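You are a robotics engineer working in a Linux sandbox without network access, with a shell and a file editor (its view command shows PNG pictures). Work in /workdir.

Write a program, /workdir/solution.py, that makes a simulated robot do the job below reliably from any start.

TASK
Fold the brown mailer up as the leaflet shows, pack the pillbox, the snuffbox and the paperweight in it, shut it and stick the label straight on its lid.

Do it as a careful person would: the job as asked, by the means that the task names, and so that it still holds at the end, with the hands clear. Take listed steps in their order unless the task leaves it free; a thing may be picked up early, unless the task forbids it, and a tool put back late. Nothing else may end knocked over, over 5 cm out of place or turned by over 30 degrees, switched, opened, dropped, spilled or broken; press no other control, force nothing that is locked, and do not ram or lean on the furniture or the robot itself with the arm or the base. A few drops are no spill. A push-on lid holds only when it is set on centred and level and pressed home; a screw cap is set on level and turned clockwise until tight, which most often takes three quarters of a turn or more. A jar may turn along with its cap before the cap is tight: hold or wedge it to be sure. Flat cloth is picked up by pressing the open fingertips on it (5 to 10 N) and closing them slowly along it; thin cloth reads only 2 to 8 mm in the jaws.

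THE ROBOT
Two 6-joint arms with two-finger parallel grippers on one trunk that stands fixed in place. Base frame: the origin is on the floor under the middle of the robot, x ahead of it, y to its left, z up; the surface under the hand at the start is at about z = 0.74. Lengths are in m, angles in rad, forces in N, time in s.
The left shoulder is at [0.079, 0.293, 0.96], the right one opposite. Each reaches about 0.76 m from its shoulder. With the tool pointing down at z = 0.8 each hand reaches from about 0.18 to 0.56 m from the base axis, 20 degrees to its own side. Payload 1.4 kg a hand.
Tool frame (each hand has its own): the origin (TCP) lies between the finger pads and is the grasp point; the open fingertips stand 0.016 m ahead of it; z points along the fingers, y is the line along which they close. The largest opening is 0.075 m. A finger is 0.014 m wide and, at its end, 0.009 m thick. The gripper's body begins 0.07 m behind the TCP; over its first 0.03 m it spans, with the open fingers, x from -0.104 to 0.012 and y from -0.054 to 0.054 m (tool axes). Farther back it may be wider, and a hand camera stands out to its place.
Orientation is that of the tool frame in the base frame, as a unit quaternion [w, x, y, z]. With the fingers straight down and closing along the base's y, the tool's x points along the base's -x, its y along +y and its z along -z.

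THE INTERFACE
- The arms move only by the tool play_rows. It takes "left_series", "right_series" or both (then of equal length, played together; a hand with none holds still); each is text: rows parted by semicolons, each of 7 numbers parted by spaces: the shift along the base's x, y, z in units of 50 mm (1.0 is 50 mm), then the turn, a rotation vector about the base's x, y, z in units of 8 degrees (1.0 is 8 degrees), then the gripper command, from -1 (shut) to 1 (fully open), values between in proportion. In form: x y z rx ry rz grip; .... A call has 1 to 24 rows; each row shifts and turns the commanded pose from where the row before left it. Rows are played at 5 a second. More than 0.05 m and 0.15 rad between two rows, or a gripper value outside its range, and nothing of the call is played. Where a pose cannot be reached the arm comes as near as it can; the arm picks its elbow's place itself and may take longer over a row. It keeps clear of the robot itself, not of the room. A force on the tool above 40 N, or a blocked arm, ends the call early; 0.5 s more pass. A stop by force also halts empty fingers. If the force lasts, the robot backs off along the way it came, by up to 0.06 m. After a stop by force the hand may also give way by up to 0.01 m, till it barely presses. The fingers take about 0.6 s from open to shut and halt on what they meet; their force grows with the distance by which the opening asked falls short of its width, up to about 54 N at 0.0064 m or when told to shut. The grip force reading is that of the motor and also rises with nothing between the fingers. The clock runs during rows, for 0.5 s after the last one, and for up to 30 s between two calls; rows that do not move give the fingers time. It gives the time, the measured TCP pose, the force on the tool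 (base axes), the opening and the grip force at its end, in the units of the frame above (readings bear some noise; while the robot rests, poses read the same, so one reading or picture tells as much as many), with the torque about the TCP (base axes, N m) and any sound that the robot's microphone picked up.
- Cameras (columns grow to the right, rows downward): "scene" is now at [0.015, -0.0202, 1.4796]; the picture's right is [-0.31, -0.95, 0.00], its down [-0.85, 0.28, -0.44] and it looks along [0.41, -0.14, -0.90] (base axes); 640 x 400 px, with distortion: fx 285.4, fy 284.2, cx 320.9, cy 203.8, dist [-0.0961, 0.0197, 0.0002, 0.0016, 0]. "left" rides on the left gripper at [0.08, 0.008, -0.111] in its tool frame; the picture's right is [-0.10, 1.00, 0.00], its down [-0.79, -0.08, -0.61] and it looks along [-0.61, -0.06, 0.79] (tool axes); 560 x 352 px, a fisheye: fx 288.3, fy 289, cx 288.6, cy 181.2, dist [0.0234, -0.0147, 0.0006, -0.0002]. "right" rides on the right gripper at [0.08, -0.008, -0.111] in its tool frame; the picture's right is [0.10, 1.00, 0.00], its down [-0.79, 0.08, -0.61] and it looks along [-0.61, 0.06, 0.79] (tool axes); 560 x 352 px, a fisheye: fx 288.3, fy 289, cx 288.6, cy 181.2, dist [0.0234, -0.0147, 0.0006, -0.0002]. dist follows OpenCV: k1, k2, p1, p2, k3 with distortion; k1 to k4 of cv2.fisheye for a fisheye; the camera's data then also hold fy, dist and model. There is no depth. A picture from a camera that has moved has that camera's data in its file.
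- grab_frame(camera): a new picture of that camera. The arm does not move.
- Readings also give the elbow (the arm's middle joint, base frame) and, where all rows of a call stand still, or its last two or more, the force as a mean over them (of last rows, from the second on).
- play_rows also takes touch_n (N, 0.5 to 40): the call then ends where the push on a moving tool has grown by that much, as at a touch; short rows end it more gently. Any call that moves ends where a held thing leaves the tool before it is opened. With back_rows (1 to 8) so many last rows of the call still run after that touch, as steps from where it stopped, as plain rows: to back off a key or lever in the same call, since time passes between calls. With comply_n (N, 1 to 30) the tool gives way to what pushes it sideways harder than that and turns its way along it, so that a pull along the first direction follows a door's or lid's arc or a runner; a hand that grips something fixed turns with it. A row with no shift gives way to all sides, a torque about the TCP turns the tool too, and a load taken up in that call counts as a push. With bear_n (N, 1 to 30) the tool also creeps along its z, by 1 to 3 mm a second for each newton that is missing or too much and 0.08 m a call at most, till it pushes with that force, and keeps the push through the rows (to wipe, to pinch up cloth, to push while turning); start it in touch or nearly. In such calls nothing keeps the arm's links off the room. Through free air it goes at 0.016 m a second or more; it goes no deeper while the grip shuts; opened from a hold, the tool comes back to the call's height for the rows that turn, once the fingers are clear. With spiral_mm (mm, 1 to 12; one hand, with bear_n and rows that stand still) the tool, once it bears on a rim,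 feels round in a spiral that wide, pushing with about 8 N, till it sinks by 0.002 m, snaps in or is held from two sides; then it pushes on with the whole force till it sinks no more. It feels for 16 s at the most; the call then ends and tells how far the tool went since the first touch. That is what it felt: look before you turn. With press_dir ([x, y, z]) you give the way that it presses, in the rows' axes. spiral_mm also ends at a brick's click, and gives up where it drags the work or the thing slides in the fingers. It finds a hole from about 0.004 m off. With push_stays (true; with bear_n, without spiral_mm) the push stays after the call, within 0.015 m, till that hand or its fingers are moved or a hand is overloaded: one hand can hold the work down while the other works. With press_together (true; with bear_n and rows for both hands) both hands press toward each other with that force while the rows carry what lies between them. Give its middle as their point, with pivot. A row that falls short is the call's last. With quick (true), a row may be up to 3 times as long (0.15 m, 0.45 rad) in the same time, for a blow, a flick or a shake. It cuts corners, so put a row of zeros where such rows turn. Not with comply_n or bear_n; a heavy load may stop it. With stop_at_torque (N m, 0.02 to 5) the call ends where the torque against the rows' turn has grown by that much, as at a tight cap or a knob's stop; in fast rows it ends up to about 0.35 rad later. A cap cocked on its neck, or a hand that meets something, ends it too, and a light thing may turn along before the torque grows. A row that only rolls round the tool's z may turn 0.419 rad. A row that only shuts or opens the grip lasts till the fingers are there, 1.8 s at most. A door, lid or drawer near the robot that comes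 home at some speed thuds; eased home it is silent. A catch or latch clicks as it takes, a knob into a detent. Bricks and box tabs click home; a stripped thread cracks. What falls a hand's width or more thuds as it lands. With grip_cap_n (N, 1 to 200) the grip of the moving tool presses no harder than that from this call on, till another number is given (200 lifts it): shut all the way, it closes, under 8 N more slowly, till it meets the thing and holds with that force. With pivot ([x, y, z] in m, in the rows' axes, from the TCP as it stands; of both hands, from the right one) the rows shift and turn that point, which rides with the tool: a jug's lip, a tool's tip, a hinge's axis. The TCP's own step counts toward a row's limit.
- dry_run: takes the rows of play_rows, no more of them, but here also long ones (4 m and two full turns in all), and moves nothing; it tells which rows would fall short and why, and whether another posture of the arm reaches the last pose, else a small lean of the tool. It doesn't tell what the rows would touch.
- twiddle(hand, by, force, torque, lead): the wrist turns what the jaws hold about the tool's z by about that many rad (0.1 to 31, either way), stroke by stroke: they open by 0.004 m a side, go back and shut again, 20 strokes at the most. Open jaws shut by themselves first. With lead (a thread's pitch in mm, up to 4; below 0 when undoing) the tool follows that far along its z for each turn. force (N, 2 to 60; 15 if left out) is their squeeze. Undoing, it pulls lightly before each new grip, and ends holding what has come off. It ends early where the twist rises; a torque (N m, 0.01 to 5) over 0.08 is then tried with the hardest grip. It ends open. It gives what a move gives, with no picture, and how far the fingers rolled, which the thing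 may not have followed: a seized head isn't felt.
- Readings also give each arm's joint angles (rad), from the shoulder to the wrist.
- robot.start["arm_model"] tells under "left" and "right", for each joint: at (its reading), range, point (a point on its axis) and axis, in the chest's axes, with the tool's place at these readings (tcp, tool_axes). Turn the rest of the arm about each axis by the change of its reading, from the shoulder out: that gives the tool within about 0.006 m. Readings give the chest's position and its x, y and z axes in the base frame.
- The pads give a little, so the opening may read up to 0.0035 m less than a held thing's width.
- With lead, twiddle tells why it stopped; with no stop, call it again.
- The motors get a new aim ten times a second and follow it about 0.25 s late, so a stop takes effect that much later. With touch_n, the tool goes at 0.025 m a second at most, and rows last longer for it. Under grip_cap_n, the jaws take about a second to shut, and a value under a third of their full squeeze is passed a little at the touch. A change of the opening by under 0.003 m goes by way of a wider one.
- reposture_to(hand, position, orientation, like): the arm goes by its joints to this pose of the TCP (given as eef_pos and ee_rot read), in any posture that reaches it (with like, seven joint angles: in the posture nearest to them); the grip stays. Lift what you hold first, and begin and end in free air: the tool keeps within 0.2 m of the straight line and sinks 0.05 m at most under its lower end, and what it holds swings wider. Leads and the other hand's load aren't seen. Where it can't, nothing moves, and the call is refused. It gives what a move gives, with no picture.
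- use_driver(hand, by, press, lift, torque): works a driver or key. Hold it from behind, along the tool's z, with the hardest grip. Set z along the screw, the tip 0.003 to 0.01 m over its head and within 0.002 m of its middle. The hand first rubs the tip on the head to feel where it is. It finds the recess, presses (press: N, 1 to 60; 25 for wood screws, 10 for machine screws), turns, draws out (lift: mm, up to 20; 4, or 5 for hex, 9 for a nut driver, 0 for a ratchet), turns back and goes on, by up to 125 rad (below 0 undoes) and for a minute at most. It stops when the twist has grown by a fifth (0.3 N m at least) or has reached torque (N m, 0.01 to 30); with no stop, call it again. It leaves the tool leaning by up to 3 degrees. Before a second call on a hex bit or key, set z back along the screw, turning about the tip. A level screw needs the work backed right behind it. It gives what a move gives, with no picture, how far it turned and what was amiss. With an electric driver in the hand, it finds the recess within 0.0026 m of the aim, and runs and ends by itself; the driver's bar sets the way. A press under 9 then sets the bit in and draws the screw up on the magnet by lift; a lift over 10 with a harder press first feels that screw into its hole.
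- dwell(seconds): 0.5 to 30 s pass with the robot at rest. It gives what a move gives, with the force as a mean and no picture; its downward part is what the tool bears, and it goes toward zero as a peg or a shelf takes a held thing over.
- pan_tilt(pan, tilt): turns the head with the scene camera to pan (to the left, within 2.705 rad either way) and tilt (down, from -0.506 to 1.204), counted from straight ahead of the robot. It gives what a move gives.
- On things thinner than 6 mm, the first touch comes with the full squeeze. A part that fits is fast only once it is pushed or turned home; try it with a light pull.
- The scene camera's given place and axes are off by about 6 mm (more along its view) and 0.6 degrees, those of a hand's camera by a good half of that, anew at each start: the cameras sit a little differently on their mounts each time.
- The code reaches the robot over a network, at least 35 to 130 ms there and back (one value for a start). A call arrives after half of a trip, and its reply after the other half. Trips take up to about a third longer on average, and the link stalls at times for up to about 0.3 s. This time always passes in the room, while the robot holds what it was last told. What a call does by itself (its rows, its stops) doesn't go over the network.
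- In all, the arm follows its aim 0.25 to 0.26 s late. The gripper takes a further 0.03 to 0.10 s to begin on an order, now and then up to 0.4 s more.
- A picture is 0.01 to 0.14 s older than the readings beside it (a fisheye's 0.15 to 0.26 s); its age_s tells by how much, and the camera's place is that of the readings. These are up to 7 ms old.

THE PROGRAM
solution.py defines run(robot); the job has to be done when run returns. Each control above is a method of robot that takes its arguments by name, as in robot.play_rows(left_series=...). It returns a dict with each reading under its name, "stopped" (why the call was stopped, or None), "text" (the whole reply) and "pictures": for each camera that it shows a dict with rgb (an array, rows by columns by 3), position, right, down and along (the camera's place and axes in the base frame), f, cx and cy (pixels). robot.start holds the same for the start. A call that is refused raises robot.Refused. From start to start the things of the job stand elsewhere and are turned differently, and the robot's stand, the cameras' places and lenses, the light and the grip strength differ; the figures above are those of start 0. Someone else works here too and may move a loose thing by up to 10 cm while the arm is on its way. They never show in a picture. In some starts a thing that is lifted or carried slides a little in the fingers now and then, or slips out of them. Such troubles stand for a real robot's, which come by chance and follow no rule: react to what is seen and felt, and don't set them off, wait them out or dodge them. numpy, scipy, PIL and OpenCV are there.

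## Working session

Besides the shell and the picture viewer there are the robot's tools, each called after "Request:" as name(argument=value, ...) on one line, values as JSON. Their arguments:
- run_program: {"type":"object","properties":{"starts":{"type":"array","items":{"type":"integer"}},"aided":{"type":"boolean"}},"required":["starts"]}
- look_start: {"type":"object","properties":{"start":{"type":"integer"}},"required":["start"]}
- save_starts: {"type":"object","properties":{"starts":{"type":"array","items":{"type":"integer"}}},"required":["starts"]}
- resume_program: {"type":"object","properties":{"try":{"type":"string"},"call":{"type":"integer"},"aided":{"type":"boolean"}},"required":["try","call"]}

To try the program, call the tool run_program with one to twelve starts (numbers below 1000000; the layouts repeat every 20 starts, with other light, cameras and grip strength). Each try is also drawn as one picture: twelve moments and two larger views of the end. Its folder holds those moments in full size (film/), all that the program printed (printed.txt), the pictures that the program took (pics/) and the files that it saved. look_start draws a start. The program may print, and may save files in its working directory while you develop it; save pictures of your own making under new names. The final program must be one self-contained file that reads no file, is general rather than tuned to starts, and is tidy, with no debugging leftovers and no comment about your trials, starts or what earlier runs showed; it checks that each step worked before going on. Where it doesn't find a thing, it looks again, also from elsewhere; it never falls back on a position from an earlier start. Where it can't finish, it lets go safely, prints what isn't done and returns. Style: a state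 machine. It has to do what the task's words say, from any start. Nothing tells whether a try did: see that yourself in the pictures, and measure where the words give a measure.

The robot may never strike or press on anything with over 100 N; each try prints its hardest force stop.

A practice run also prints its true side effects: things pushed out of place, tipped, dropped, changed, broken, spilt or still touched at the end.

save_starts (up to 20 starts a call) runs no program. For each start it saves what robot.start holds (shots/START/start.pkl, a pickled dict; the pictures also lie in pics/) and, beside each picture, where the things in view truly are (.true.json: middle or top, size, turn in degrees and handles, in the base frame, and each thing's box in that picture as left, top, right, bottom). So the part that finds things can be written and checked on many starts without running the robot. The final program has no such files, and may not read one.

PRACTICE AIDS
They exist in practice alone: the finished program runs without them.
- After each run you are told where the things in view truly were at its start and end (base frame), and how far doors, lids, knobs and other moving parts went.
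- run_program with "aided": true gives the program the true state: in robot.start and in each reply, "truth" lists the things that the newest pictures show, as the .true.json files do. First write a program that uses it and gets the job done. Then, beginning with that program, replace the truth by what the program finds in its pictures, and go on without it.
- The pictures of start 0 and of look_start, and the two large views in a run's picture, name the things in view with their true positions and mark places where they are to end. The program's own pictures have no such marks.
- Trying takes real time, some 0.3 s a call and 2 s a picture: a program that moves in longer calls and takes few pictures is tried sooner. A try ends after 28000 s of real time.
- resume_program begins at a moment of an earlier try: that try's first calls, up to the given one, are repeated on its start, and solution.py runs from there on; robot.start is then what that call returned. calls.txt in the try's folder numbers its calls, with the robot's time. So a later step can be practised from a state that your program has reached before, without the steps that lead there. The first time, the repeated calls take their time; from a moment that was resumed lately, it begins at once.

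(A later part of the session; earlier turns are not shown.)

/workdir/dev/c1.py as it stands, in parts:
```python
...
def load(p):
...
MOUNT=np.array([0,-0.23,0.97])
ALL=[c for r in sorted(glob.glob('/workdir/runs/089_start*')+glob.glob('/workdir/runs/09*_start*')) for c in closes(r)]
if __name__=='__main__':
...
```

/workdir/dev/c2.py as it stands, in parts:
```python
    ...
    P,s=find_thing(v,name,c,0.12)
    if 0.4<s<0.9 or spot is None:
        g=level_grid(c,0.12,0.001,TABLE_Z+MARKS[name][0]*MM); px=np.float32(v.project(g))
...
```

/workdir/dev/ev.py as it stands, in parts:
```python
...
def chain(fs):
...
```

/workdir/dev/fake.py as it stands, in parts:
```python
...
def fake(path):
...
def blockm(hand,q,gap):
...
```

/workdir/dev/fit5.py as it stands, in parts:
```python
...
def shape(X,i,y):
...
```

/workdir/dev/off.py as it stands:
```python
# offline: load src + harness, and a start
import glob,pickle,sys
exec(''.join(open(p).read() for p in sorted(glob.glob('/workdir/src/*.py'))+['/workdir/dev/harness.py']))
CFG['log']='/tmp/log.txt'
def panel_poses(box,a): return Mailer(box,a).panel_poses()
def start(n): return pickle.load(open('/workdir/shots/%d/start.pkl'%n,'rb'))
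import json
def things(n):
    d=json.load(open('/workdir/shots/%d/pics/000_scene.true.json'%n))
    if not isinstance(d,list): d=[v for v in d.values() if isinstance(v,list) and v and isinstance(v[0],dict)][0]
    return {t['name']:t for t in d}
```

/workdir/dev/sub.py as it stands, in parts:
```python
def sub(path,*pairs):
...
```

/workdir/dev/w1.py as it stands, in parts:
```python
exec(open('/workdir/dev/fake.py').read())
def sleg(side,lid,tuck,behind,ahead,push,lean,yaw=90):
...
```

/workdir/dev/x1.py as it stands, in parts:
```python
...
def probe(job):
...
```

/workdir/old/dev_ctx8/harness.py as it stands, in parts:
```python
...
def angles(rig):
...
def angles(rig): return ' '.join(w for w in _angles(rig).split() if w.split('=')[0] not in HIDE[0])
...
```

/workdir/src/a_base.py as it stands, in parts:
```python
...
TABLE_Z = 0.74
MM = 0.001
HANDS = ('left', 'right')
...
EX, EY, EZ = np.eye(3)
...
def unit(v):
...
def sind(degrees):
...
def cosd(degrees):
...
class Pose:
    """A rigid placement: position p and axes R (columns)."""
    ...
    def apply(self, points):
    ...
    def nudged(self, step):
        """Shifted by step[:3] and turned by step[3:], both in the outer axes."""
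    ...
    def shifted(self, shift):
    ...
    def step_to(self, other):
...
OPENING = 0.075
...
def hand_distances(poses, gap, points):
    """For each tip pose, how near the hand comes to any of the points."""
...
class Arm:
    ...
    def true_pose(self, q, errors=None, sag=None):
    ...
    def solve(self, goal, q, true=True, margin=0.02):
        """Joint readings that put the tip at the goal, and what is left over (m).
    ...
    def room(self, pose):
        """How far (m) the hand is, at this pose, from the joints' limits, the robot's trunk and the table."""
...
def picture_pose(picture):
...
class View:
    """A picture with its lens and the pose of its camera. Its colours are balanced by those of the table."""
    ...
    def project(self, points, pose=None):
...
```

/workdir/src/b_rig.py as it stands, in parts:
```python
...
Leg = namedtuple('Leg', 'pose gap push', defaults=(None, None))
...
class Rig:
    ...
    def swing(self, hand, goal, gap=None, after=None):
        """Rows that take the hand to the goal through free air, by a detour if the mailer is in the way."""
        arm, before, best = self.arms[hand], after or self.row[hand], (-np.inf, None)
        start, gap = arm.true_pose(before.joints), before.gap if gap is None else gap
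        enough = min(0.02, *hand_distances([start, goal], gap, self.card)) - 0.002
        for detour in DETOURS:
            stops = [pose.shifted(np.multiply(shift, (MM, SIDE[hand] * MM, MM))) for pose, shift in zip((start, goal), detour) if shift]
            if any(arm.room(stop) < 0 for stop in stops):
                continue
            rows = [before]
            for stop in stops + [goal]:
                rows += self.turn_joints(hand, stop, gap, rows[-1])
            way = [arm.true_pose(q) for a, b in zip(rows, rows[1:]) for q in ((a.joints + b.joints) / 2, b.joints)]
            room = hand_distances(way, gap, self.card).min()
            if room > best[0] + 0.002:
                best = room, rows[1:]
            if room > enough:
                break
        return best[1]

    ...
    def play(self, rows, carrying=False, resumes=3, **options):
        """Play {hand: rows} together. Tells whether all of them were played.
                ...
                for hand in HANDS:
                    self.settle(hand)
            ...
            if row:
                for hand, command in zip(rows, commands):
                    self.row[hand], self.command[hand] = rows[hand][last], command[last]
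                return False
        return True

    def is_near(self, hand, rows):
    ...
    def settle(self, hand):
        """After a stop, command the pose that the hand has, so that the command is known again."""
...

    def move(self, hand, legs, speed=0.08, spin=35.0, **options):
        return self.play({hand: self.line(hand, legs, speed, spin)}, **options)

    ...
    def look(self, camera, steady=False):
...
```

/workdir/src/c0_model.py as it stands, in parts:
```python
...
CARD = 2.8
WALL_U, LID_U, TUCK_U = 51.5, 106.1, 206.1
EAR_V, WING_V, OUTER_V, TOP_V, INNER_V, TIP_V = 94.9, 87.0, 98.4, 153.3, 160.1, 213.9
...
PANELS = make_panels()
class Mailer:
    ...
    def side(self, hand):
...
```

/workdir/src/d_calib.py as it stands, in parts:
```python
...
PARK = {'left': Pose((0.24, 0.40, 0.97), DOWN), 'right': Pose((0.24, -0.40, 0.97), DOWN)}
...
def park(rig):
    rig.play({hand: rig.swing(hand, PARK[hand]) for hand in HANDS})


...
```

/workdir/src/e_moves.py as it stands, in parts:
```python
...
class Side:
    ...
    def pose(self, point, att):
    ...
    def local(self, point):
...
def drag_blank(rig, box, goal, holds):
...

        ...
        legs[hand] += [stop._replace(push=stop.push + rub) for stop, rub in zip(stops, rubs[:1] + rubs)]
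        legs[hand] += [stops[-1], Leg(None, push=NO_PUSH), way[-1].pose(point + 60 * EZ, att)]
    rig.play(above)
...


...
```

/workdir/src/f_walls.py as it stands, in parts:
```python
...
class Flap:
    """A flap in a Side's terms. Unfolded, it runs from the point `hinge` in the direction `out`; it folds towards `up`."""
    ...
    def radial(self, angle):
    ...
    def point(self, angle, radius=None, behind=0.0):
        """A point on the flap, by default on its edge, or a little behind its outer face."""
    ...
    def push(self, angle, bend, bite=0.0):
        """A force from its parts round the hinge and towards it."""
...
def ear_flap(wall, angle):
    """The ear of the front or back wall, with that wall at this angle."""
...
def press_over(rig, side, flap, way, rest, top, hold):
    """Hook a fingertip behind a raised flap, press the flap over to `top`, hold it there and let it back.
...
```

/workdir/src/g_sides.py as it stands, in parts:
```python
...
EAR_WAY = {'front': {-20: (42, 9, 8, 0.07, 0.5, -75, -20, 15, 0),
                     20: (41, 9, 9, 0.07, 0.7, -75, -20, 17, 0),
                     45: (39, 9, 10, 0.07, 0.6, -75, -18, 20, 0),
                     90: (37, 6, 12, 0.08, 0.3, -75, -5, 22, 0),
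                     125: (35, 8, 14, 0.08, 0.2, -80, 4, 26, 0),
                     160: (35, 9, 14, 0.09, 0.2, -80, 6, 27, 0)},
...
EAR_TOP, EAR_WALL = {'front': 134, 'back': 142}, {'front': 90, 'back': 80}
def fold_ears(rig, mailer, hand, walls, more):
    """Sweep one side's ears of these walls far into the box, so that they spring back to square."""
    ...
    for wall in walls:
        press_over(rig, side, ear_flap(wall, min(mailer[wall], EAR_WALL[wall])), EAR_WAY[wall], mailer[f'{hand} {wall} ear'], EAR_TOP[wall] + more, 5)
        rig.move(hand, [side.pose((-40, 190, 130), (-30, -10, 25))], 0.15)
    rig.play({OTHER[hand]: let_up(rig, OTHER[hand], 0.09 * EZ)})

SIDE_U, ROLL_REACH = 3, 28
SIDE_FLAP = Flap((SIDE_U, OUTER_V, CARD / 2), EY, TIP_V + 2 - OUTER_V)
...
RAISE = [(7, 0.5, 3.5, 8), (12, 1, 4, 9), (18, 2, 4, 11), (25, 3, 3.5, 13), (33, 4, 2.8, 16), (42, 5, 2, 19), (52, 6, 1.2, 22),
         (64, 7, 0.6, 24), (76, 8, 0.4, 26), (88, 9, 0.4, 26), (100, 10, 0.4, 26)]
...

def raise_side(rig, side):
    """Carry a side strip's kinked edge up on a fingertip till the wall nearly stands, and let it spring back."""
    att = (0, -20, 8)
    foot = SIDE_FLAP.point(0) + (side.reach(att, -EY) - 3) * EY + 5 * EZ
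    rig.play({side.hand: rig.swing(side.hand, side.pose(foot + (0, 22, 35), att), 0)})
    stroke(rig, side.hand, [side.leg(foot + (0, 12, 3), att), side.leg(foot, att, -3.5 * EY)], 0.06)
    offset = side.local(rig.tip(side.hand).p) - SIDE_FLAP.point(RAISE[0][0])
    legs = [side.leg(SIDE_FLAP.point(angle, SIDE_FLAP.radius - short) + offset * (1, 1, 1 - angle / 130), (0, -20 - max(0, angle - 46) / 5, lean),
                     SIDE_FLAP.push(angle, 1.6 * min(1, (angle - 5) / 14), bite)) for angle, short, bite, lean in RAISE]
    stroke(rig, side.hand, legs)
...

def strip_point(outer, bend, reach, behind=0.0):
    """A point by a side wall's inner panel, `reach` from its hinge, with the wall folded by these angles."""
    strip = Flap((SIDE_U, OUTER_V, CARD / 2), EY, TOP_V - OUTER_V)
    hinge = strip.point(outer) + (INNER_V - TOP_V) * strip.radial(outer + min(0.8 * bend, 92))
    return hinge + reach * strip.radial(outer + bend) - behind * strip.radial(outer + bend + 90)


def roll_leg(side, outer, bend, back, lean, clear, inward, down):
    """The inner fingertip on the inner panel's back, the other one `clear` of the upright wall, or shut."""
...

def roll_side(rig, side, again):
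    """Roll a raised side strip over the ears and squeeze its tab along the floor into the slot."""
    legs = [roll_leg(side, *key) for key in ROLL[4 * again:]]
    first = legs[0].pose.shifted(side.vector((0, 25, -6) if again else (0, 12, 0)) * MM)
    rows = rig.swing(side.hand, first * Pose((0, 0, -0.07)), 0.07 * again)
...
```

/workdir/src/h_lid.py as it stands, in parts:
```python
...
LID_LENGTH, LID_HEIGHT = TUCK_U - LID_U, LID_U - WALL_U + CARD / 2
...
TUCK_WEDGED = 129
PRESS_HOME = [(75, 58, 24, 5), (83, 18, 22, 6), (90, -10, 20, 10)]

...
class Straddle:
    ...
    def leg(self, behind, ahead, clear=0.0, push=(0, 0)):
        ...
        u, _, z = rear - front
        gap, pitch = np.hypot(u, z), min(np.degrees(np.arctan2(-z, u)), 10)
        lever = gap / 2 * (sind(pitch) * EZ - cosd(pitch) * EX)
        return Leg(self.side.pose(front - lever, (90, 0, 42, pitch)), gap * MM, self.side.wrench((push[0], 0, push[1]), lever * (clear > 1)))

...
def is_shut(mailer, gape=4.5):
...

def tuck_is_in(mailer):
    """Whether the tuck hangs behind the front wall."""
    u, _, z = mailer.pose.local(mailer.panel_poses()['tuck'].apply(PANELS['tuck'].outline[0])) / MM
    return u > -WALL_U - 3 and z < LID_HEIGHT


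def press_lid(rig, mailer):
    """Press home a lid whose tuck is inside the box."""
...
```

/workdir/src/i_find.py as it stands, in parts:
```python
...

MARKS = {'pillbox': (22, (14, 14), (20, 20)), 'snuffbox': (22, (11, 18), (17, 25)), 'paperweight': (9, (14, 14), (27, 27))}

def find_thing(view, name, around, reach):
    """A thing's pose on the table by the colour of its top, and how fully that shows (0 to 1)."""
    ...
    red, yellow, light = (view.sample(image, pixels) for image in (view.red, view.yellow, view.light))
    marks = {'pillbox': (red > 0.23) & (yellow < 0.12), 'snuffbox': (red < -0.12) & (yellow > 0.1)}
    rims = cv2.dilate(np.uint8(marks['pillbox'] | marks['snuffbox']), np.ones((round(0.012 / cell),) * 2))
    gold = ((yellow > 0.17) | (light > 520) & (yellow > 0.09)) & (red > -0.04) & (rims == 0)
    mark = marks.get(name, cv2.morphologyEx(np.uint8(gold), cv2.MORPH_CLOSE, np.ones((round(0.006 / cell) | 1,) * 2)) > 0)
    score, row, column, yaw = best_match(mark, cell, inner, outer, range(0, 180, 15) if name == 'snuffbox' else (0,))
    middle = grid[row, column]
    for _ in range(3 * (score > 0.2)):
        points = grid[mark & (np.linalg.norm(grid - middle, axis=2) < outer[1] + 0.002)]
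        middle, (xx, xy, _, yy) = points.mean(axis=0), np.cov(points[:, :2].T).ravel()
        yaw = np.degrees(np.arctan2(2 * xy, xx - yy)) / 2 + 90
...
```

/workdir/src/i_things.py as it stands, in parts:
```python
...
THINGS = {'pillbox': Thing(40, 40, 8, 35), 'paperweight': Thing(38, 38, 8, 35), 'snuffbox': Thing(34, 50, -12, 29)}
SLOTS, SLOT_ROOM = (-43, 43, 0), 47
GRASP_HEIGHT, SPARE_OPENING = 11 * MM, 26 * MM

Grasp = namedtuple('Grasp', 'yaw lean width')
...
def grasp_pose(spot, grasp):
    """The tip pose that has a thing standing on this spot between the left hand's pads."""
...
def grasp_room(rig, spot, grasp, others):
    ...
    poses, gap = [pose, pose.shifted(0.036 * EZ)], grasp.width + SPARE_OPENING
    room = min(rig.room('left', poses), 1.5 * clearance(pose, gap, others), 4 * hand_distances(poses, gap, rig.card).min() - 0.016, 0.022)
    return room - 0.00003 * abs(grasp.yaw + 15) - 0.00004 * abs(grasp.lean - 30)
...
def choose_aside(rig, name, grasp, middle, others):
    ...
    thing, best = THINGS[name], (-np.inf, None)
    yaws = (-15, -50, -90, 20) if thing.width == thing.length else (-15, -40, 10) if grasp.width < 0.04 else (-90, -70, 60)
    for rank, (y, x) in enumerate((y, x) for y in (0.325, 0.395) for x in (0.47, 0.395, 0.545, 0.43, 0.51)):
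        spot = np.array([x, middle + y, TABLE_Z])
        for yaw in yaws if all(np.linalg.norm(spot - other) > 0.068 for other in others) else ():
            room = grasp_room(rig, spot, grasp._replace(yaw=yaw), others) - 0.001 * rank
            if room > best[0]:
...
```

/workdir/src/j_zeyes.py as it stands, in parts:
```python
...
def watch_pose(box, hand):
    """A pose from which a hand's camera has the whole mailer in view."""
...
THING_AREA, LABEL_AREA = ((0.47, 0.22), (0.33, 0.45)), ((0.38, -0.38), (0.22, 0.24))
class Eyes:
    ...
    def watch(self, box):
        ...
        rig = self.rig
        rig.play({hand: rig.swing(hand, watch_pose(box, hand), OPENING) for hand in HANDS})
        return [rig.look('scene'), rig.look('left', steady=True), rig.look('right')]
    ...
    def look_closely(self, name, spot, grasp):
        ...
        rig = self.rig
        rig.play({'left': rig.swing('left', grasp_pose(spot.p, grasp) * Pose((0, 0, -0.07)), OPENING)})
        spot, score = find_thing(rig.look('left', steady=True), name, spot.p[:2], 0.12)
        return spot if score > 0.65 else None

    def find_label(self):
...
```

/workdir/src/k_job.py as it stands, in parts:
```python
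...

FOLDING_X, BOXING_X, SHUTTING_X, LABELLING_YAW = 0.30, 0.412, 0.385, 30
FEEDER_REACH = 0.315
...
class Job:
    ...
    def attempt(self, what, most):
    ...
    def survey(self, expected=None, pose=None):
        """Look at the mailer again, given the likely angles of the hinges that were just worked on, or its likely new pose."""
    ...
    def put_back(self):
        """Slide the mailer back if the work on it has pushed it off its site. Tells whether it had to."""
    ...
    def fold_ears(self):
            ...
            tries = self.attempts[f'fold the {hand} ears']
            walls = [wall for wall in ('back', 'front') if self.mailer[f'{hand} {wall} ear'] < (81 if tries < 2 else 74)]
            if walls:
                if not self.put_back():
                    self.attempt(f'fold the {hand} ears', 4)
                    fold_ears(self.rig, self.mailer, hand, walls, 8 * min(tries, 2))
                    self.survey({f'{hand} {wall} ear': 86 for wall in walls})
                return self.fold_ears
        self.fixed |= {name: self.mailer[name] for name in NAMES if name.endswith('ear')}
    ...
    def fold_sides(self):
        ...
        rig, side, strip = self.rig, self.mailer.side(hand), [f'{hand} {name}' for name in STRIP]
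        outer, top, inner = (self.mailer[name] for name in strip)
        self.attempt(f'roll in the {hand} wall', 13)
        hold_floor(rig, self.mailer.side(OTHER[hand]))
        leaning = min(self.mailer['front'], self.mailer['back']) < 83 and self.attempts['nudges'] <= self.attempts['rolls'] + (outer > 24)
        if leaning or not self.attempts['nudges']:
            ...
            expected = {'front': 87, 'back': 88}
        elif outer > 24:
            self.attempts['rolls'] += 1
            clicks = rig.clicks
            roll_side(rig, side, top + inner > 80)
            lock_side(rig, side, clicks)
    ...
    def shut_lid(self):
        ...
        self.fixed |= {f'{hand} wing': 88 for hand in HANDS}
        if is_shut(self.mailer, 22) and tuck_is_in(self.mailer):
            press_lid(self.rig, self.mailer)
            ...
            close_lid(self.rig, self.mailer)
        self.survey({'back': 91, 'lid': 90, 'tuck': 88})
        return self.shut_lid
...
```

```bash
cd /workdir; cat > dev/p2.py <<'EOF'
exec(open('/workdir/dev/fake.py').read())
import re
D=[d for s in (60,72) for d in pickle.load(open('runs/090_start%d/probe.pkl'%s,'rb'))]
print(Counter(re.sub(r'[\d.]+','N',t)[:150] for _,_,t in D).most_common(6))
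A=ARMS['right']; X=[];Y=[];R=[]
for a,q,t in D:
    if 'short' in t and 'body' not in t: continue
    tip,P,Ax=A.chain(q); b=blockm('right',q,0.03); X.append((a,q,tip,P,Ax,b)); Y.append('body' in t)
Y=np.array(Y); B=np.array([x[5][0] for x in X])
for lo in range(-20,80,10): s=(B>=lo)&(B<lo+10); print(lo,s.sum(),Y[s].sum())
# best single hand-fixed point: linear classifier on its xyz
from scipy.optimize import minimize
def fit(F):
    F=np.c_[(F-F.mean(0))*100,np.ones(len(F))]; y=2*Y-1.
    r=minimize(lambda w:np.logaddexp(0,-y*(F@w)).sum()+1e-3*w@w,np.zeros(F.shape[1])); return (np.sign(F@r.x)!=y).sum(),r.x
for j in (3,4,5): print('joint',j,*fit(np.array([x[3][j] for x in X])))
for n,p in (('body',(-104,54,-116)),('body',(-104,-54,-116)),('cam',(98,22,-146)),('cam',(98,-22,-146)),('m',(-44,0,-170))): print(n,p,*fit(np.array([x[2].apply(np.array(p)*MM) for x in X])))
print(fit(np.array([x[0] for x in X])/(1,1,1000,1000,1000,1,1000,1000)))
import matplotlib
EOF
python3 dev/p2.py 2>&1 | tail -30
```

```text
[('every row is in reach', 613), ("right hand would fall short: row N (row N: the arm would meet the robot's body; short by N m and N rad; no clear posture reaches the last pose from he", 131)]
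-20 63 57
-10 88 38
0 120 15
10 120 0
20 103 0
30 93 0
40 62 0
50 46 0
60 17 0
70 8 0
joint 3 17 [ -2.9   0.4  -4.2 -15.7]
joint 4 15 [ -2.2  -0.3  -5.7 -14.9]
joint 5 14 [ -1.9  -0.   -5.2 -12.3]
body (-104, 54, -116) 60 [-0.7  0.2 -1.5 -4.9]
body (-104, -54, -116) 70 [-0.6  0.1 -1.2 -4.1]
cam (98, 22, -146) 126 [-0.2  0.1 -0.4 -2. ]
cam (98, -22, -146) 128 [-0.3  0.1 -0.3 -2.1]
m (-44, 0, -170) 13 [ -2.2  -0.1  -5.7 -14.6]
(np.int64(23), array([ -1.9,   0.1,  -2.2,  -0.2, -14.8,   0. ,  -4.1,   2.9, -12.9]))
Traceback (most recent call last):
  File "/workdir/dev/p2.py", line 19, in <module>
    import matplotlib
ModuleNotFoundError: No module named 'matplotlib'
```

```bash
cd /workdir; grep -B3 -A2 "can't take that pose" runs/089_*/log.txt | cut -c1-220 | head -20; cat dev/sub.py; sed -n 120,206p src/c_fit.py
```

```text
runs/089_start60/log.txt-   MOVED pillbox 369 mm [0.537, 0.329, 0.752] -164.0 2 call 94
runs/089_start60/log.txt-   94 carry:2  l[298 370  32] d[-42   6   9] g37 |  | (329.6 -73.1 6.7)
runs/089_start60/log.txt-   95 carry:4  l[301 369  29] d[-46   6 -23] g37 |  | (329.6 -73.1 6.7)
runs/089_start60/log.txt:   [call 96] None ["left hand out of reach, approached as far as the arm can: row 1 (row 1: the arm can't take that pose from this posture; short by 0.0 m and 0.192 rad)"]
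runs/089_start60/log.txt-   96 carry:5 STOP l[295 371  19] d[-39   4 -13] g46 |  | (329.6 -73.1 6.7)
runs/089_start60/log.txt-   97 carry:6  l[256 379  37] d[-1 -3  4] g46 |  | (329.6 -73.1 6.7)
def sub(path,*pairs):
    s=open('/workdir/'+path).read()
    for a,b in pairs:
        assert a in s,(path,a)
        s=s.replace(a,b)
    open('/workdir/'+path,'w').write(s)
                slips = np.zeros((len(moments), len(self.views), 6))
                slips[:, k] = -np.c_[edges.across, moments - np.cross(view.pose.p, edges.across)]
                turns = moments[:, 2] - np.cross(mailer.pose.p, edges.across)[:, 2]
                rows.append(np.c_[edges.across[:, :2], turns, folds[:, 1:], slips.reshape(len(slips), -1)] * edges.scale[:, None])
                misses.append((edges.miss, (edges.fit - 0.15).clip(0)))
            J, (miss, weight) = np.vstack(rows), np.hstack(misses)
            offset = np.r_[0, 0, 0, np.radians([mailer[name] - self.guess[name] for name in NAMES[1:]]), self.slips.ravel()]
            step = np.zeros(len(doubt))
            for width in (reach, reach / 2, reach / 4):
                robust = J.T * (weight / (1 + ((miss - J @ step) / width) ** 2) / (1 + reach / 2))
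                step = np.linalg.solve(robust @ J + np.diag(doubt ** -2), robust @ miss - offset / doubt ** 2)
            angles = {name: mailer[name] + turned for name, turned in zip(NAMES[1:], np.degrees(step[3:]))}
            self.mailer = Mailer(mailer.pose.nudged(np.r_[step[:2], 0, 0, 0, step[2]]), angles)
            self.slips += step[3 + count:].reshape(-1, 6)

    def scan(self, name, loose):
        """Try all angles of one hinge. Of the panels that it carries, those on loose hinges can only speak for an angle."""
        panels, span = CARRIES[NAMES.index(name)], FOLD_RANGE[name.split()[-1]]
        unsure = np.isin(NAMES, [other for child in carried_by(name)[1:] if child in loose for other in carried_by(child)])

        def score(angle):
            support = self.support(self.mailer.folded({name: angle}), panels)
            return support[~unsure | (support > 0)].sum() - min(0.08 * abs(angle - self.expected[name]), 4)

        stride = 3.0 if panels[NAMES.index('lid')] else 6.0
        best = max([self.mailer[name], *np.arange(*span, stride)], key=score)
        best = max(best + stride * np.array([0, -0.33, 0.33]), key=score)
        self.mailer, self.guess[name] = self.mailer.folded({name: best}), best

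    def settle(self, loose, fixed, give):
        """Scan the loose hinges and those that the pictures speak against, till none of them moves."""
        for _ in range(3):
            old = self.mailer
            loose = (loose | {name for name, support in zip(NAMES, self.support()) if support < -4}) - set(fixed)
            for name in NAMES:
                if name in loose and FOLD_RANGE.get(name.split()[-1]):
                    self.scan(name, loose)
            self.refine((4, 3, 2), give)
            moved = [name for name in NAMES if abs(self.mailer[name] - old[name]) > 8]
            if not moved:
                break
            loose = {other for name in moved for other in carried_by(name) + [PANELS[name].parent]}


def search_mailer(view, mailer, reach, yaws):
    """The level pose near the mailer's at which its outline fits the picture best, and how well."""
    cell, half, around = 0.003, 0.36, mailer.pose.p
    size = int(2 * half / cell)
    ticks = np.arange(-reach - half, reach + half, cell)
    grid = np.stack([*np.meshgrid(around[0] + ticks, around[1] + ticks), np.full((len(ticks),) * 2, TABLE_Z)], -1)
    evidence = view.sample(view.layers[..., 2], view.project(grid))
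    best = (-np.inf, None)
    for yaw in yaws:
        rays = Shape(Mailer(Pose.level(*around[:2], yaw), mailer.angles)).corners - view.pose.p
        shadows = (view.pose.p - around + rays * (TABLE_Z - view.pose.p[2]) / rays[..., 2:])[..., :2]
        shape = np.zeros((size, size), np.uint8)
        for corners in np.round((shadows + half) / cell * 8).astype(np.int32):
            cv2.fillConvexPoly(shape, corners, 1, shift=3)
        rim = cv2.dilate(shape, np.ones((17, 17), np.uint8))
        scores = cv2.matchTemplate(evidence, 2.0 * shape.astype(np.float32) - rim, cv2.TM_CCORR) / rim.sum()
        _, score, _, (column, row) = cv2.minMaxLoc(scores)
        if score > best[0]:
            best = score, Pose.level(around[0] - reach + column * cell, around[1] - reach + row * cell, yaw)
    return best[1], best[0]


def fit_mailer(views, before, expected, fixed):
    """The mailer as the views show it, and how well they do; the first view is from above.

    `expected` gives likely angles of the hinges that were worked on since it was seen before, `fixed` those that can't have moved.
    """
    give = np.array([0.3 if name in fixed else 12 if name in expected else 3 for name in NAMES])
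    guess = before.folded(expected | fixed)
    starts = [guess]
    for mailer in (guess, before.folded(fixed))[:1 + bool(expected)]:
        for reach, yaws in ((0.13, np.arange(-40, 41, 5)), (0.02, np.arange(-4, 5, 2))):
            mailer = Mailer(search_mailer(views[0], mailer, reach, mailer.pose.yaw + yaws)[0], mailer.angles)
        starts.append(mailer)
    fits, best = [Fit(views, start, guess.angles) for start in starts], (None, -np.inf)
    for fit in fits:
        fit.refine((12, 8, 5, 3), give)
    for fit in sorted(fits, key=lambda fit: -fit.support().sum()) + [Fit(views, guess, guess.angles)]:
        fit.settle(set(expected), fixed, give)
        best = max(best, (fit.mailer, fit.support().sum()), key=lambda found: found[1])
        if best[1] > WELL_SEEN:
            break
    return best
```

```bash
cd /workdir; grep -B9 -A4 "can't take that pose" runs/089_start60/log.txt | cut -c1-200; sed -n 92,98p runs/089_start60/calls.txt | cut -c1-200; cat > /tmp/a.py <<'EOF'
exec(open('/workdir/dev/fake.py').read())
A=ARMS['left']; print(np.degrees(A.limits).T)
a=grasp_pose(np.array([.245,.107,.74]),Grasp(60,-15,.04)).shifted(.036*EZ)
for yaw in (-15,-50,-90,20):
  b=grasp_pose(np.array([.545,.325,.74]),Grasp(yaw,-15,.04)); q,m=A.solve(b,A.home); print(yaw,np.degrees(q),m,A.room(b))
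b=b.shifted(.036*EZ); q=A.solve(a,A.home)[0]
for yaw in (-15,-90):
 b=grasp_pose(np.array([.545,.325,.74]),Grasp(yaw,-15,.04)).shifted(.036*EZ)
 for s in np.linspace(0,1,6): q,m=A.solve(a.nudged(a.step_to(b)*s),q); print(np.degrees(q),m)
EOF
python3 /tmp/a.py
```

```text
   89 look:2  l[-57 206  72] d[1 0 1] g74 |  | (329.6 -73.0 6.6)
  CLOSE pillbox (244.9 107.0 26.5) err [ 4. -3.] 79 Grasp(yaw=60, lean=-15, width=0.04)
   91 pick:4  l[-68 191   5] d[0 0 0] g65 |  | (329.6 -73.0 6.6)
   92 pick:5  l[-70 192   4] d[ 2 -1  1] g37 |  | (329.6 -73.0 6.6)
   MOVED pillbox 36 mm [0.241, 0.11, 0.787] -53.0 0 call 93
   93 pick:6  l[-68 191  40] d[0 0 1] g37 |  | (329.6 -73.0 6.6)
   MOVED pillbox 369 mm [0.537, 0.329, 0.752] -164.0 2 call 94
   94 carry:2  l[298 370  32] d[-42   6   9] g37 |  | (329.6 -73.1 6.7)
   95 carry:4  l[301 369  29] d[-46   6 -23] g37 |  | (329.6 -73.1 6.7)
   [call 96] None ["left hand out of reach, approached as far as the arm can: row 1 (row 1: the arm can't take that pose from this posture; short by 0.0 m and 0.192 rad)"]
   96 carry:5 STOP l[295 371  19] d[-39   4 -13] g46 |  | (329.6 -73.1 6.7)
   97 carry:6  l[256 379  37] d[-1 -3  4] g46 |  | (329.6 -73.1 6.7)
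LET GO ~~^^^^^^^^^^^^^^^^^^^^^^^^^^^^^^^^^^^^^^^^^^^^^^^^^^^^^^^^^^^^^^
  File "solution.py", line 559, in move
92 137.1 s play_rows
93 138.6 s play_rows
94 143.0 s play_rows
95 144.5 s play_rows
96 147.5 s play_rows
97 148.7 s play_rows
98 149.6 s play_rows
[[-148.  -88.    2.  -88.    2. -118.]
 [ 173.  118.  175.   88.  178.  118.]]
-15 [ -2.7  80.7  21.8  86.9  78.6 -65.6] 0.017422238748232077 -0.17422238748232077
-50 [  3.5  81.9  21.8  86.9  94.2 -73.8] 0.00966778620290491 -0.0966778620290491
-90 [  7.4  63.4  61.5  56.5 105.  -82.3] 3.9278685085526433e-07 0.05735688541246331
20 [ -3.   80.7  21.8  86.9 102.1  65.5] 0.01766085844151002 -0.17660858441510022
[ 27.   16.5 137.   27.   74.9  86.9] 4.298726831620002e-07
[ 15.8  28.2 118.7  40.4  76.8  59.9] 1.0040786067073068e-05
[ 9.2 40.6 97.  54.  80.5 38.2] 1.8416022222842588e-06
[ 5.  54.6 70.7 68.7 84.8 19.3] 2.652016128610779e-06
[ 2.1 73.6 32.7 86.9 89.5  2. ] 0.00035975935987214084
[ -0.3  77.   21.8  86.9  87.1 -47.9] 0.013503361605583962
[ 27.   16.5 137.   27.   74.9  86.9] 2.4528168167774986e-07
[ 18.1  32.  112.3  45.7  78.8  47.1] 2.891766947687203e-07
[15.  45.3 88.4 60.7 86.1 14.5] 2.661503976256342e-07
[ 13.6  55.4  69.2  69.6  94.3 -15.9] 1.7853368377166874e-07
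[ 11.5  60.2  59.5  70.1 101.3 -47.6] 1.8745784551868783e-07
[  7.4  60.   59.8  61.8 105.  -82.3] 9.794498264723121e-06
```

```bash
cd /workdir; cat > /tmp/e.py <<'EOF'
import sys; sys.path.insert(0,'/workdir/dev')
from sub import sub
sub('src/b_rig.py',
("""            if row:
                for hand, command in zip(rows, commands):
                    self.row[hand], self.command[hand] = rows[hand][last], command[last]
                return False
""","""            if row:
                short = re.findall(r'(\\w+) hand out of reach', self.reply['text'])
                for hand, command in zip(rows, commands):
                    self.row[hand], self.command[hand] = rows[hand][last], command[last]
                    if hand in short:
                        self.settle(hand)
                return False
"""),
("""        \"\"\"Rows that take the hand to the goal through free air, by a detour if the mailer is in the way.\"\"\"
        arm, before, best = self.arms[hand], after or self.row[hand], (-np.inf, None)
        start, gap = arm.true_pose(before.joints), before.gap if gap is None else gap
        enough = min(0.02, *hand_distances([start, goal], gap, self.card)) - 0.002
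""","""        \"\"\"Rows that take the hand to the goal through free air, by a detour if the mailer is in the way. The fingers open late.\"\"\"
        arm, before, best = self.arms[hand], after or self.row[hand], (-np.inf, None)
        start, gap = arm.true_pose(before.joints), before.gap if gap is None else gap
        narrow = min(gap, before.gap)
        enough = min(0.02, *hand_distances([start], narrow, self.card), *hand_distances([goal], gap, self.card)) - 0.002
"""),
("""            way = [arm.true_pose(q) for a, b in zip(rows, rows[1:]) for q in ((a.joints + b.joints) / 2, b.joints)]
            room = hand_distances(way, gap, self.card).min()
            if room > best[0] + 0.002:
                best = room, rows[1:]
""","""            way = [arm.true_pose(q) for a, b in zip(rows, rows[1:]) for q in ((a.joints + b.joints) / 2, b.joints)]
            early = int(0.65 * (len(rows) - 1))
            room = min(hand_distances(way[:2 * early + 1], narrow, self.card).min(), hand_distances(way[2 * early:], gap, self.card).min())
            if room > best[0] + 0.002:
                best = room, [row._replace(gap=narrow) for row in rows[1:early + 1]] + rows[early + 1:]
"""),
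("""    def move(self, hand, legs""","""    def fly(self, goals, gap=None):
        \"\"\"Swing the hands to {hand: pose}. A hand that doesn't get there starts afresh from where it is.\"\"\"
        for _ in range(3):
            self.play({hand: self.swing(hand, goal, gap) for hand, goal in goals.items()})
            goals = {hand: goal for hand, goal in goals.items() if np.linalg.norm(self.tip(hand).p - goal.p) > 0.012}
            if not goals:
                return
            for hand in goals:
                self.settle(hand)

    def move(self, hand, legs"""))
sub('src/d_calib.py',("    rig.play({hand: rig.swing(hand, PARK[hand]) for hand in HANDS})","    rig.fly(PARK)"))
sub('src/j_zeyes.py',("rig.play({hand: rig.swing(hand, watch_pose(box, hand), OPENING) for hand in HANDS})","rig.fly({hand: watch_pose(box, hand) for hand in HANDS}, OPENING)"),
("""        rig.play({'left': rig.swing('left', grasp_pose(spot.p, grasp) * Pose((0, 0, -0.07)), OPENING)})
        spot, score = find_thing(rig.look('left', steady=True), name, spot.p[:2], 0.12)
        return spot if score > 0.65 else None
""","""        rig.fly({'left': grasp_pose(spot.p, grasp) * Pose((0, 0, -0.07))}, OPENING)
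        view = rig.look('left', steady=True)
        for reach, least in ((0.045, 0.5), (0.12, 0.65)):
            found, score = find_thing(view, name, spot.p[:2], reach)
            if score > least:
                return found
        return None
"""))
sub('src/i_find.py',
("""    marks = {'pillbox': (red > 0.23) & (yellow < 0.12), 'snuffbox': (red < -0.12) & (yellow > 0.1)}
    rims = cv2.dilate(np.uint8(marks['pillbox'] | marks['snuffbox']), np.ones((round(0.012 / cell),) * 2))
    gold = ((yellow > 0.17) | (light > 520) & (yellow > 0.09)) & (red > -0.04) & (rims == 0)
    mark = marks.get(name, cv2.morphologyEx(np.uint8(gold), cv2.MORPH_CLOSE, np.ones((round(0.006 / cell) | 1,) * 2)) > 0)
""","""    marks = {'pillbox': (red > 0.23) & (yellow < 0.12), 'snuffbox': (red < -0.12) & (yellow > 0.1)}
    if name in marks:
        glare = (light > 380) & ((red > 0.05) & (yellow < 0.06) if name == 'pillbox' else red < -0.004)
        mark = marks[name] | glare & grown(marks[name], 0.012 / cell)
    else:
        gold = ((yellow > 0.17) | (light > 520) & (yellow > 0.09)) & (red > -0.04) & ~grown(marks['pillbox'] | marks['snuffbox'], 0.006 / cell)
        mark = ~grown(~grown(gold, 0.003 / cell), 0.003 / cell)
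        outer = np.maximum(outer, -0.02 / unit(np.r_[around, TABLE_Z] - view.pose.p)[2]).clip(0, 0.036)
"""),
("""MARKS = {""","""def grown(mask, cells):
    return cv2.dilate(np.uint8(mask), np.ones((2 * int(cells) + 1,) * 2)) > 0


MARKS = {"""))
sub('src/i_things.py',
("""    yaws = (-15, -50, -90, 20) if thing.width == thing.length else (-15, -40, 10) if grasp.width < 0.04 else (-90, -70, 60)
    for rank, (y, x) in enumerate((y, x) for y in (0.325, 0.395) for x in (0.47, 0.395, 0.545, 0.43, 0.51)):
        spot = np.array([x, middle + y, TABLE_Z])
        for yaw in yaws if all(np.linalg.norm(spot - other) > 0.068 for other in others) else ():
""","""    yaws = (-15, -50, -90, 20, 60) if thing.width == thing.length else (-15, -40, 10) if grasp.width < 0.04 else (-90, -70, 60)
    for rank, (x, y) in enumerate(ASIDE_SPOTS):
        spot = np.array([x, middle + y, TABLE_Z])
        if best[0] > GOOD_ROOM - 0.001 * rank:
            break
        for yaw in yaws if all(np.linalg.norm(spot - other) > 0.068 for other in others) else ():
"""),
("- 0.016, 0.022)","- 0.016, GOOD_ROOM)"),
("GRASP_HEIGHT, SPARE_OPENING = 11 * MM, 26 * MM\n","""GRASP_HEIGHT, SPARE_OPENING, GOOD_ROOM = 11 * MM, 26 * MM, 22 * MM
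ASIDE_SPOTS = [(x, y) for y in (0.325, 0.395) for x in (0.47, 0.395, 0.545, 0.43, 0.51)] + [(0.32, 0.4), (0.28, 0.42), (0.42, 0.46), (0.34, 0.46)]
"""))
sub('src/e_moves.py',("way[-1].pose(point + 60 * EZ, att)]","way[-1].pose(point + 15 * EZ, att), way[-1].pose(point + (-15, 25, 60), att)]"))
sub('src/h_lid.py',
("PRESS_HOME = [(75, 58, 24, 5), (83, 18, 22, 6), (90, -10, 20, 10)]","PITCH_RANGE = (-50, 10)\nPRESS_HOME = [(71, 112, 17, 5), (76, 62, 15, 5), (83, 18, 22, 6), (90, -10, 20, 10)]"),
("""        gap, pitch = np.hypot(u, z), min(np.degrees(np.arctan2(-z, u)), 10)
        lever = gap / 2 * (sind(pitch) * EZ - cosd(pitch) * EX)
        return Leg(self.side.pose(front - lever, (90""","""        gap, pitch = np.hypot(u, z), np.clip(np.degrees(np.arctan2(-z, u)), *PITCH_RANGE)
        lever = gap / 2 * (sind(pitch) * EZ - cosd(pitch) * EX)
        return Leg(self.side.pose(front - lever if pitch > 0 else rear + lever, (90"""),
('''def tuck_is_in(mailer):
    """Whether the tuck hangs behind the front wall."""
    u, _, z = mailer.pose.local(mailer.panel_poses()['tuck'].apply(PANELS['tuck'].outline[0])) / MM
    return u > -WALL_U - 3 and z < LID_HEIGHT


''',''))
sub('src/g_sides.py',
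("""        press_over(rig, side, ear_flap(wall, min(mailer[wall], EAR_WALL[wall])), EAR_WAY[wall], mailer[f'{hand} {wall} ear'], EAR_TOP[wall] + more, 5)
""","""        flap, rest = ear_flap(wall, min(mailer[wall], EAR_WALL[wall])), min(mailer[f'{hand} {wall} ear'], 60)
        press_over(rig, side, flap, EAR_WAY[wall], rest, EAR_TOP[wall] + more, 5)
"""),
("""def raise_side(rig, side):
    \"\"\"Carry a side strip's kinked edge up on a fingertip till the wall nearly stands, and let it spring back.\"\"\"
    att = (0, -20, 8)
    foot = SIDE_FLAP.point(0) + (side.reach(att, -EY) - 3) * EY + 5 * EZ
""","""def strip_point(outer, bend, reach=TIP_V - INNER_V, behind=0.0):
    \"\"\"A point by a side wall's inner panel, `reach` from its hinge, with the wall folded by these angles.\"\"\"
    strip = Flap((SIDE_U, OUTER_V, CARD / 2), EY, TOP_V - OUTER_V)
    hinge = strip.point(outer) + (INNER_V - TOP_V) * strip.radial(outer + min(0.8 * bend, 92))
    return hinge + reach * strip.radial(outer + bend) - behind * strip.radial(outer + bend + 90)


def raise_side(rig, side, edge):
    \"\"\"Carry a side strip's kinked edge up on a fingertip till the wall nearly stands, and let it spring back.\"\"\"
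    _, out, up = edge - SIDE_FLAP.hinge
    start = max(RAISE[0][0], np.degrees(np.arctan2(up, out)) - 5)
    keys = [[np.interp(start, next(zip(*RAISE)), part) for part in zip(*RAISE)]] + [key for key in RAISE if key[0] > start + 3]
    att, first = (0, -20, keys[0][3]), SIDE_FLAP.point(start, SIDE_FLAP.radius - keys[0][1])
    foot = first + (side.reach(att, -EY) - 1.5) * EY - 9 * EZ
"""),
("""    offset = side.local(rig.tip(side.hand).p) - SIDE_FLAP.point(RAISE[0][0])
""","""    offset = side.local(rig.tip(side.hand).p) - SIDE_FLAP.point(start, SIDE_FLAP.radius - keys[0][1] + 0.5)
"""),
("""SIDE_FLAP.push(angle, 1.6 * min(1, (angle - 5) / 14), bite)) for angle, short, bite, lean in RAISE]""",
 """SIDE_FLAP.push(angle, 1.6 * min(1, (angle - start + 2) / 14), bite)) for angle, short, bite, lean in keys]"""),
("""def strip_point(outer, bend, reach, behind=0.0):
    \"\"\"A point by a side wall's inner panel, `reach` from its hinge, with the wall folded by these angles.\"\"\"
    strip = Flap((SIDE_U, OUTER_V, CARD / 2), EY, TOP_V - OUTER_V)
    hinge = strip.point(outer) + (INNER_V - TOP_V) * strip.radial(outer + min(0.8 * bend, 92))
    return hinge + reach * strip.radial(outer + bend) - behind * strip.radial(outer + bend + 90)


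def roll_leg""","def roll_leg"),
("def roll_side(rig, side, again):","def roll_side(rig, side, edge, again):"),
("(0, 25, -6) if again else (0, 12, 0)","(0, 25, -6) if again else (0, max(12, edge[1] - 160), 0)"))
sub('src/k_job.py',
("""            walls = [wall for wall in ('back', 'front') if self.mailer[f'{hand} {wall} ear'] < (81 if tries < 2 else 74)]
            if walls:
                if not self.put_back():
                    self.attempt(f'fold the {hand} ears', 4)
                    fold_ears(self.rig, self.mailer, hand, walls, 8 * min(tries, 2))
                    self.survey({f'{hand} {wall} ear': 86 for wall in walls})
""","""            back, front = (self.mailer[f'{hand} {wall} ear'] < (78 if tries < 3 else 74) for wall in ('back', 'front'))
            if back or front:
                if not self.put_back():
                    self.attempt(f'fold the {hand} ears', 4)
                    fold_ears(self.rig, self.mailer, hand, ('back', 'front') if back else ('front',), 6 * min(tries, 2))
                    self.survey({f'{hand} back ear': 86, f'{hand} front ear': 86})
"""),
("""        outer, top, inner = (self.mailer[name] for name in strip)
""","""        outer, top, inner = (self.mailer[name] for name in strip)
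        edge, raised = strip_point(outer, top + inner), outer > 29 or top + inner > 45
"""),
("self.attempts['rolls'] + (outer > 24)","self.attempts['rolls'] + raised"),
("elif outer > 24:","elif raised:"),
("roll_side(rig, side, top + inner > 80)","roll_side(rig, side, edge, top + inner > 80)"),
("raise_side(rig, side)","raise_side(rig, side, edge)"),
("if is_shut(self.mailer, 22) and tuck_is_in(self.mailer):","if is_shut(self.mailer, 22):"),
("self.survey({'back': 91, 'lid': 90, 'tuck': 88})","self.survey({'front': 89, 'back': 91, 'lid': 90, 'tuck': 88})"),
("0.30, 0.412, 0.385, 30","0.30, 0.412, 0.392, 30"))
EOF
python3 /tmp/e.py; python3 dev/c2.py; grep -n "def raise_side" -A22 src/g_sides.py
```

```text
/workdir/runs/089_start60 6 0
/workdir/runs/089_start65 7 6
/workdir/runs/089_start74 7 6
72:def raise_side(rig, side, edge):
73-    """Carry a side strip's kinked edge up on a fingertip till the wall nearly stands, and let it spring back."""
74-    _, out, up = edge - SIDE_FLAP.hinge
75-    start = max(RAISE[0][0], np.degrees(np.arctan2(up, out)) - 5)
76-    keys = [[np.interp(start, next(zip(*RAISE)), part) for part in zip(*RAISE)]] + [key for key in RAISE if key[0] > start + 3]
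77-    att, first = (0, -20, keys[0][3]), SIDE_FLAP.point(start, SIDE_FLAP.radius - keys[0][1])
78-    foot = first + (side.reach(att, -EY) - 1.5) * EY - 9 * EZ
79-    rig.play({side.hand: rig.swing(side.hand, side.pose(foot + (0, 22, 35), att), 0)})
80-    stroke(rig, side.hand, [side.leg(foot + (0, 12, 3), att), side.leg(foot, att, -3.5 * EY)], 0.06)
81-    offset = side.local(rig.tip(side.hand).p) - SIDE_FLAP.point(start, SIDE_FLAP.radius - keys[0][1] + 0.5)
82-    legs = [side.leg(SIDE_FLAP.point(angle, SIDE_FLAP.radius - short) + offset * (1, 1, 1 - angle / 130), (0, -20 - max(0, angle - 46) / 5, lean),
83-                     SIDE_FLAP.push(angle, 1.6 * min(1, (angle - start + 2) / 14), bite)) for angle, short, bite, lean in keys]
84-    stroke(rig, side.hand, legs)
85-    rig.robot.dwell(seconds=2)
86-    stroke(rig, side.hand, [leg._replace(push=NO_PUSH) for leg in legs[-2:-7:-1]] + [legs[-6].pose.shifted(side.vector((0, 8, -5)) * MM)], 0.1)
87-
88-
89-def roll_leg(side, outer, bend, back, lean, clear, inward, down):
90-    """The inner fingertip on the inner panel's back, the other one `clear` of the upright wall, or shut."""
91-    axes = side.box.R @ about(EX, -side.sign * lean) @ attitude(0, back, 180)
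92-    point = strip_point(outer, bend, ROLL_REACH, 4.8)
93-    gap = 0 if clear is None else max(0, (OUTER_V + CARD / 2 + clear - point[1]) / cosd(lean) - 3.3)
94-    shift = axes[:, 1] * side.sign * (gap / 2 + 3.3) + 3 * axes[:, 2]Traceback (most recent call last):
  File "/workdir/dev/c2.py", line 2, in <module>
    exec(open('/workdir/dev/c1.py').read())
    ~~~~^^^^^^^^^^^^^^^^^^^^^^^^^^^^^^^^^^^
  File "<string>", line 15, in <module>
  File "<string>", line 8, in closes
FileNotFoundError: [Errno 2] No such file or directory: '/workdir/runs/090_start60/log.txt'
```

View /workdir/v/a.png

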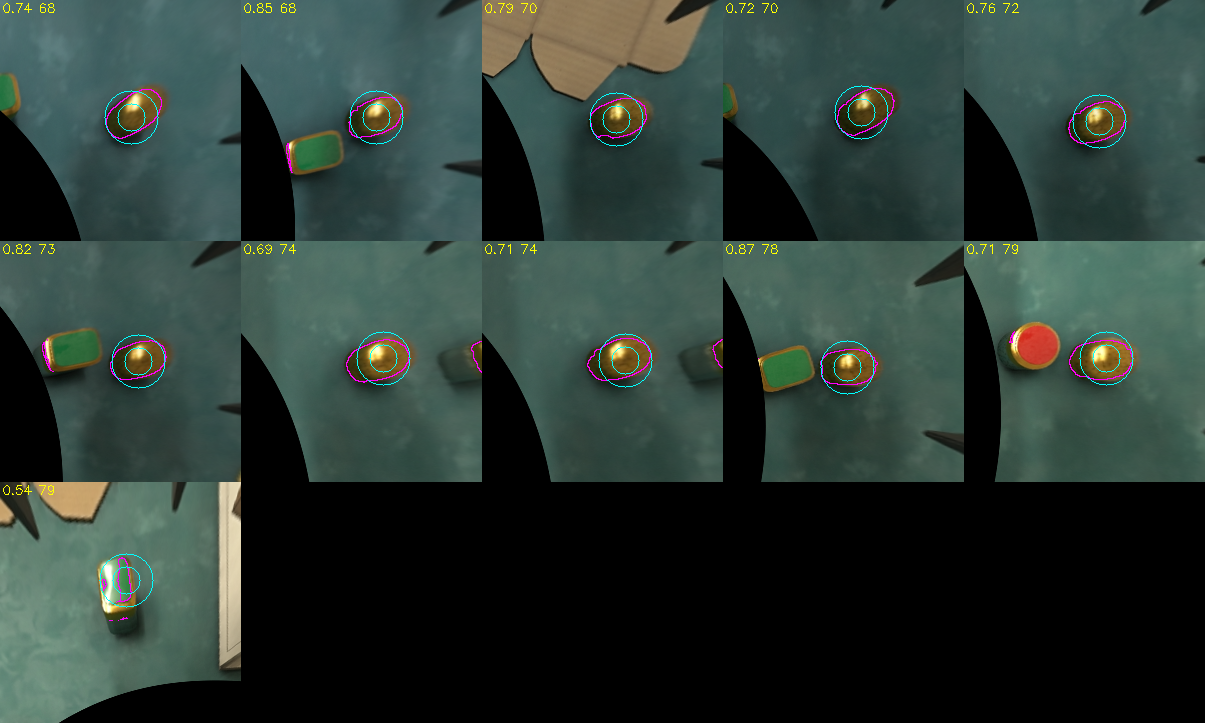

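```bash
cd /workdir; sed -i "s#glob.glob('/workdir/runs/09\*_start\*')#glob.glob('/workdir/runs/09[1-9]_start*')#" dev/c1.py; python3 - <<'EOF'
import sys; sys.path.insert(0,'/workdir/dev')
from sub import sub
sub('src/g_sides.py',("start = max(RAISE[0][0], np.degrees(np.arctan2(up, out)) - 5)","start = np.clip(np.degrees(np.arctan2(up, out)) - 5, RAISE[0][0], 40)"),
("SIDE_FLAP.point(start, SIDE_FLAP.radius - keys[0][1] + 0.5)","first"))
sub('dev/c2.py',("0.4<s<0.9 or","0.4<s<0.93 or"))
EOF
python3 dev/c2.py; cat > /tmp/a.py <<'EOF'
exec(open('/workdir/dev/off.py').read())
for n in range(20):
    S=start(n); T=things(n); p=S['pictures']['scene']; v=View(p,picture_pose(p),'scene'); o=[]
    for k in THINGS:
        P,s=find_thing(v,k,*THING_AREA); o.append('%.2f %3d'%(s,np.linalg.norm(P.p[:2]-T[k]['centre'][:2])*1000) if k in T else '%.2f  - '%s)
    print(n,*o,sep=' | ')
EOF
python3 /tmp/a.py
```

```text
/workdir/runs/089_start60 6 0
/workdir/runs/089_start65 7 6
/workdir/runs/089_start74 7 6
0 | 1.00   5 | 1.00   6 | 0.74   8
1 | 1.00  12 | 1.00  14 | 0.99  12
2 | 0.99   6 | 1.00   4 | 1.00   5
3 | 1.00   3 | 1.00   2 | 0.97   3
4 | 0.90  12 | 0.71 563 | 0.99  10
5 | 1.00   7 | 1.00   6 | 1.00   4
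6 | 1.00   3 | 0.88   6 | 0.06  25
7 | 1.00   7 | 1.00   7 | 0.16   4
8 | 0.99  10 | 1.00   8 | 1.00  10
9 | 0.97  13 | 1.00  12 | 1.00   8
10 | 1.00  13 | 1.00  11 | 1.00  11
11 | 1.00   8 | 1.00   6 | 1.00   8
12 | 0.99   6 | 1.00   6 | 1.00   5
13 | 0.99   3 | 1.00   4 | 0.99   4
14 | 1.00   2 | 1.00   0 | 1.00   2
15 | 1.00  13 | 1.00   8 | 1.00  10
16 | 1.00  26 | 1.00  28 | 0.00 632
17 | 0.99   9 | 1.00   7 | 1.00   6
18 | 1.00   7 | 1.00   8 | 0.97   7
19 | 1.00  14 | 1.00  15 | 0.99  14
```

View /workdir/v/a.png

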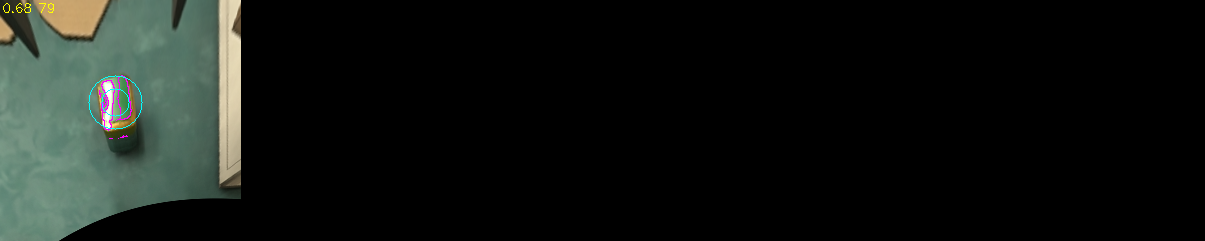

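```bash
cd /workdir; python3 - <<'EOF'
import sys; sys.path.insert(0,'/workdir/dev')
from sub import sub
sub('src/i_find.py',("glare = (light > 380) & ((red > 0.05) & (yellow < 0.06) if name == 'pillbox' else red < -0.004)",
"glare = (red > 0.05) & (yellow < 0.06) if name == 'pillbox' else (red < -0.004) & ((light > 380) | (yellow > 0.05))"))
EOF
python3 dev/c2.py; cat > /tmp/b.py <<'EOF'
exec(open('/workdir/dev/vis.py').read())
S=start(4); T=things(4); p=S['pictures']['scene']; v=View(p,picture_pose(p),'scene'); P,s=find_thing(v,'paperweight',*THING_AREA); print(P.p,s,T['paperweight']['centre'])
im=v.rgb.copy(); cv2.circle(im,tuple(v.project(P.p).astype(int)),14,(255,0,255),1)
a=np.array(Image.open('v/a.png'))[:241,:241]; im[:241,-241:]=a if 0 else im[:241,-241:]
Image.fromarray(np.hstack([im,np.vstack([a,a[:159]*0])])).save('v/b.png')
EOF
python3 /tmp/b.py;  python3 /tmp/a.py | awk '{print}' | head -8
```

```text
/workdir/runs/089_start60 6 0
/workdir/runs/089_start65 7 6
/workdir/runs/089_start74 7 6
[0.8 0.5 0.7] 0.7095069885253906 [0.431, 0.085, 0.751]
0 | 1.00   5 | 1.00   6 | 0.85  11
1 | 1.00  10 | 1.00  14 | 0.64  14
2 | 1.00   8 | 1.00   4 | 0.87   7
3 | 1.00   3 | 1.00   2 | 0.70   5
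4 | 0.99  10 | 0.71 563 | 0.69   8
5 | 1.00   6 | 1.00   6 | 0.72   3
6 | 1.00   3 | 0.88   6 | 0.50  20
7 | 1.00   8 | 1.00   7 | 0.61   8
```

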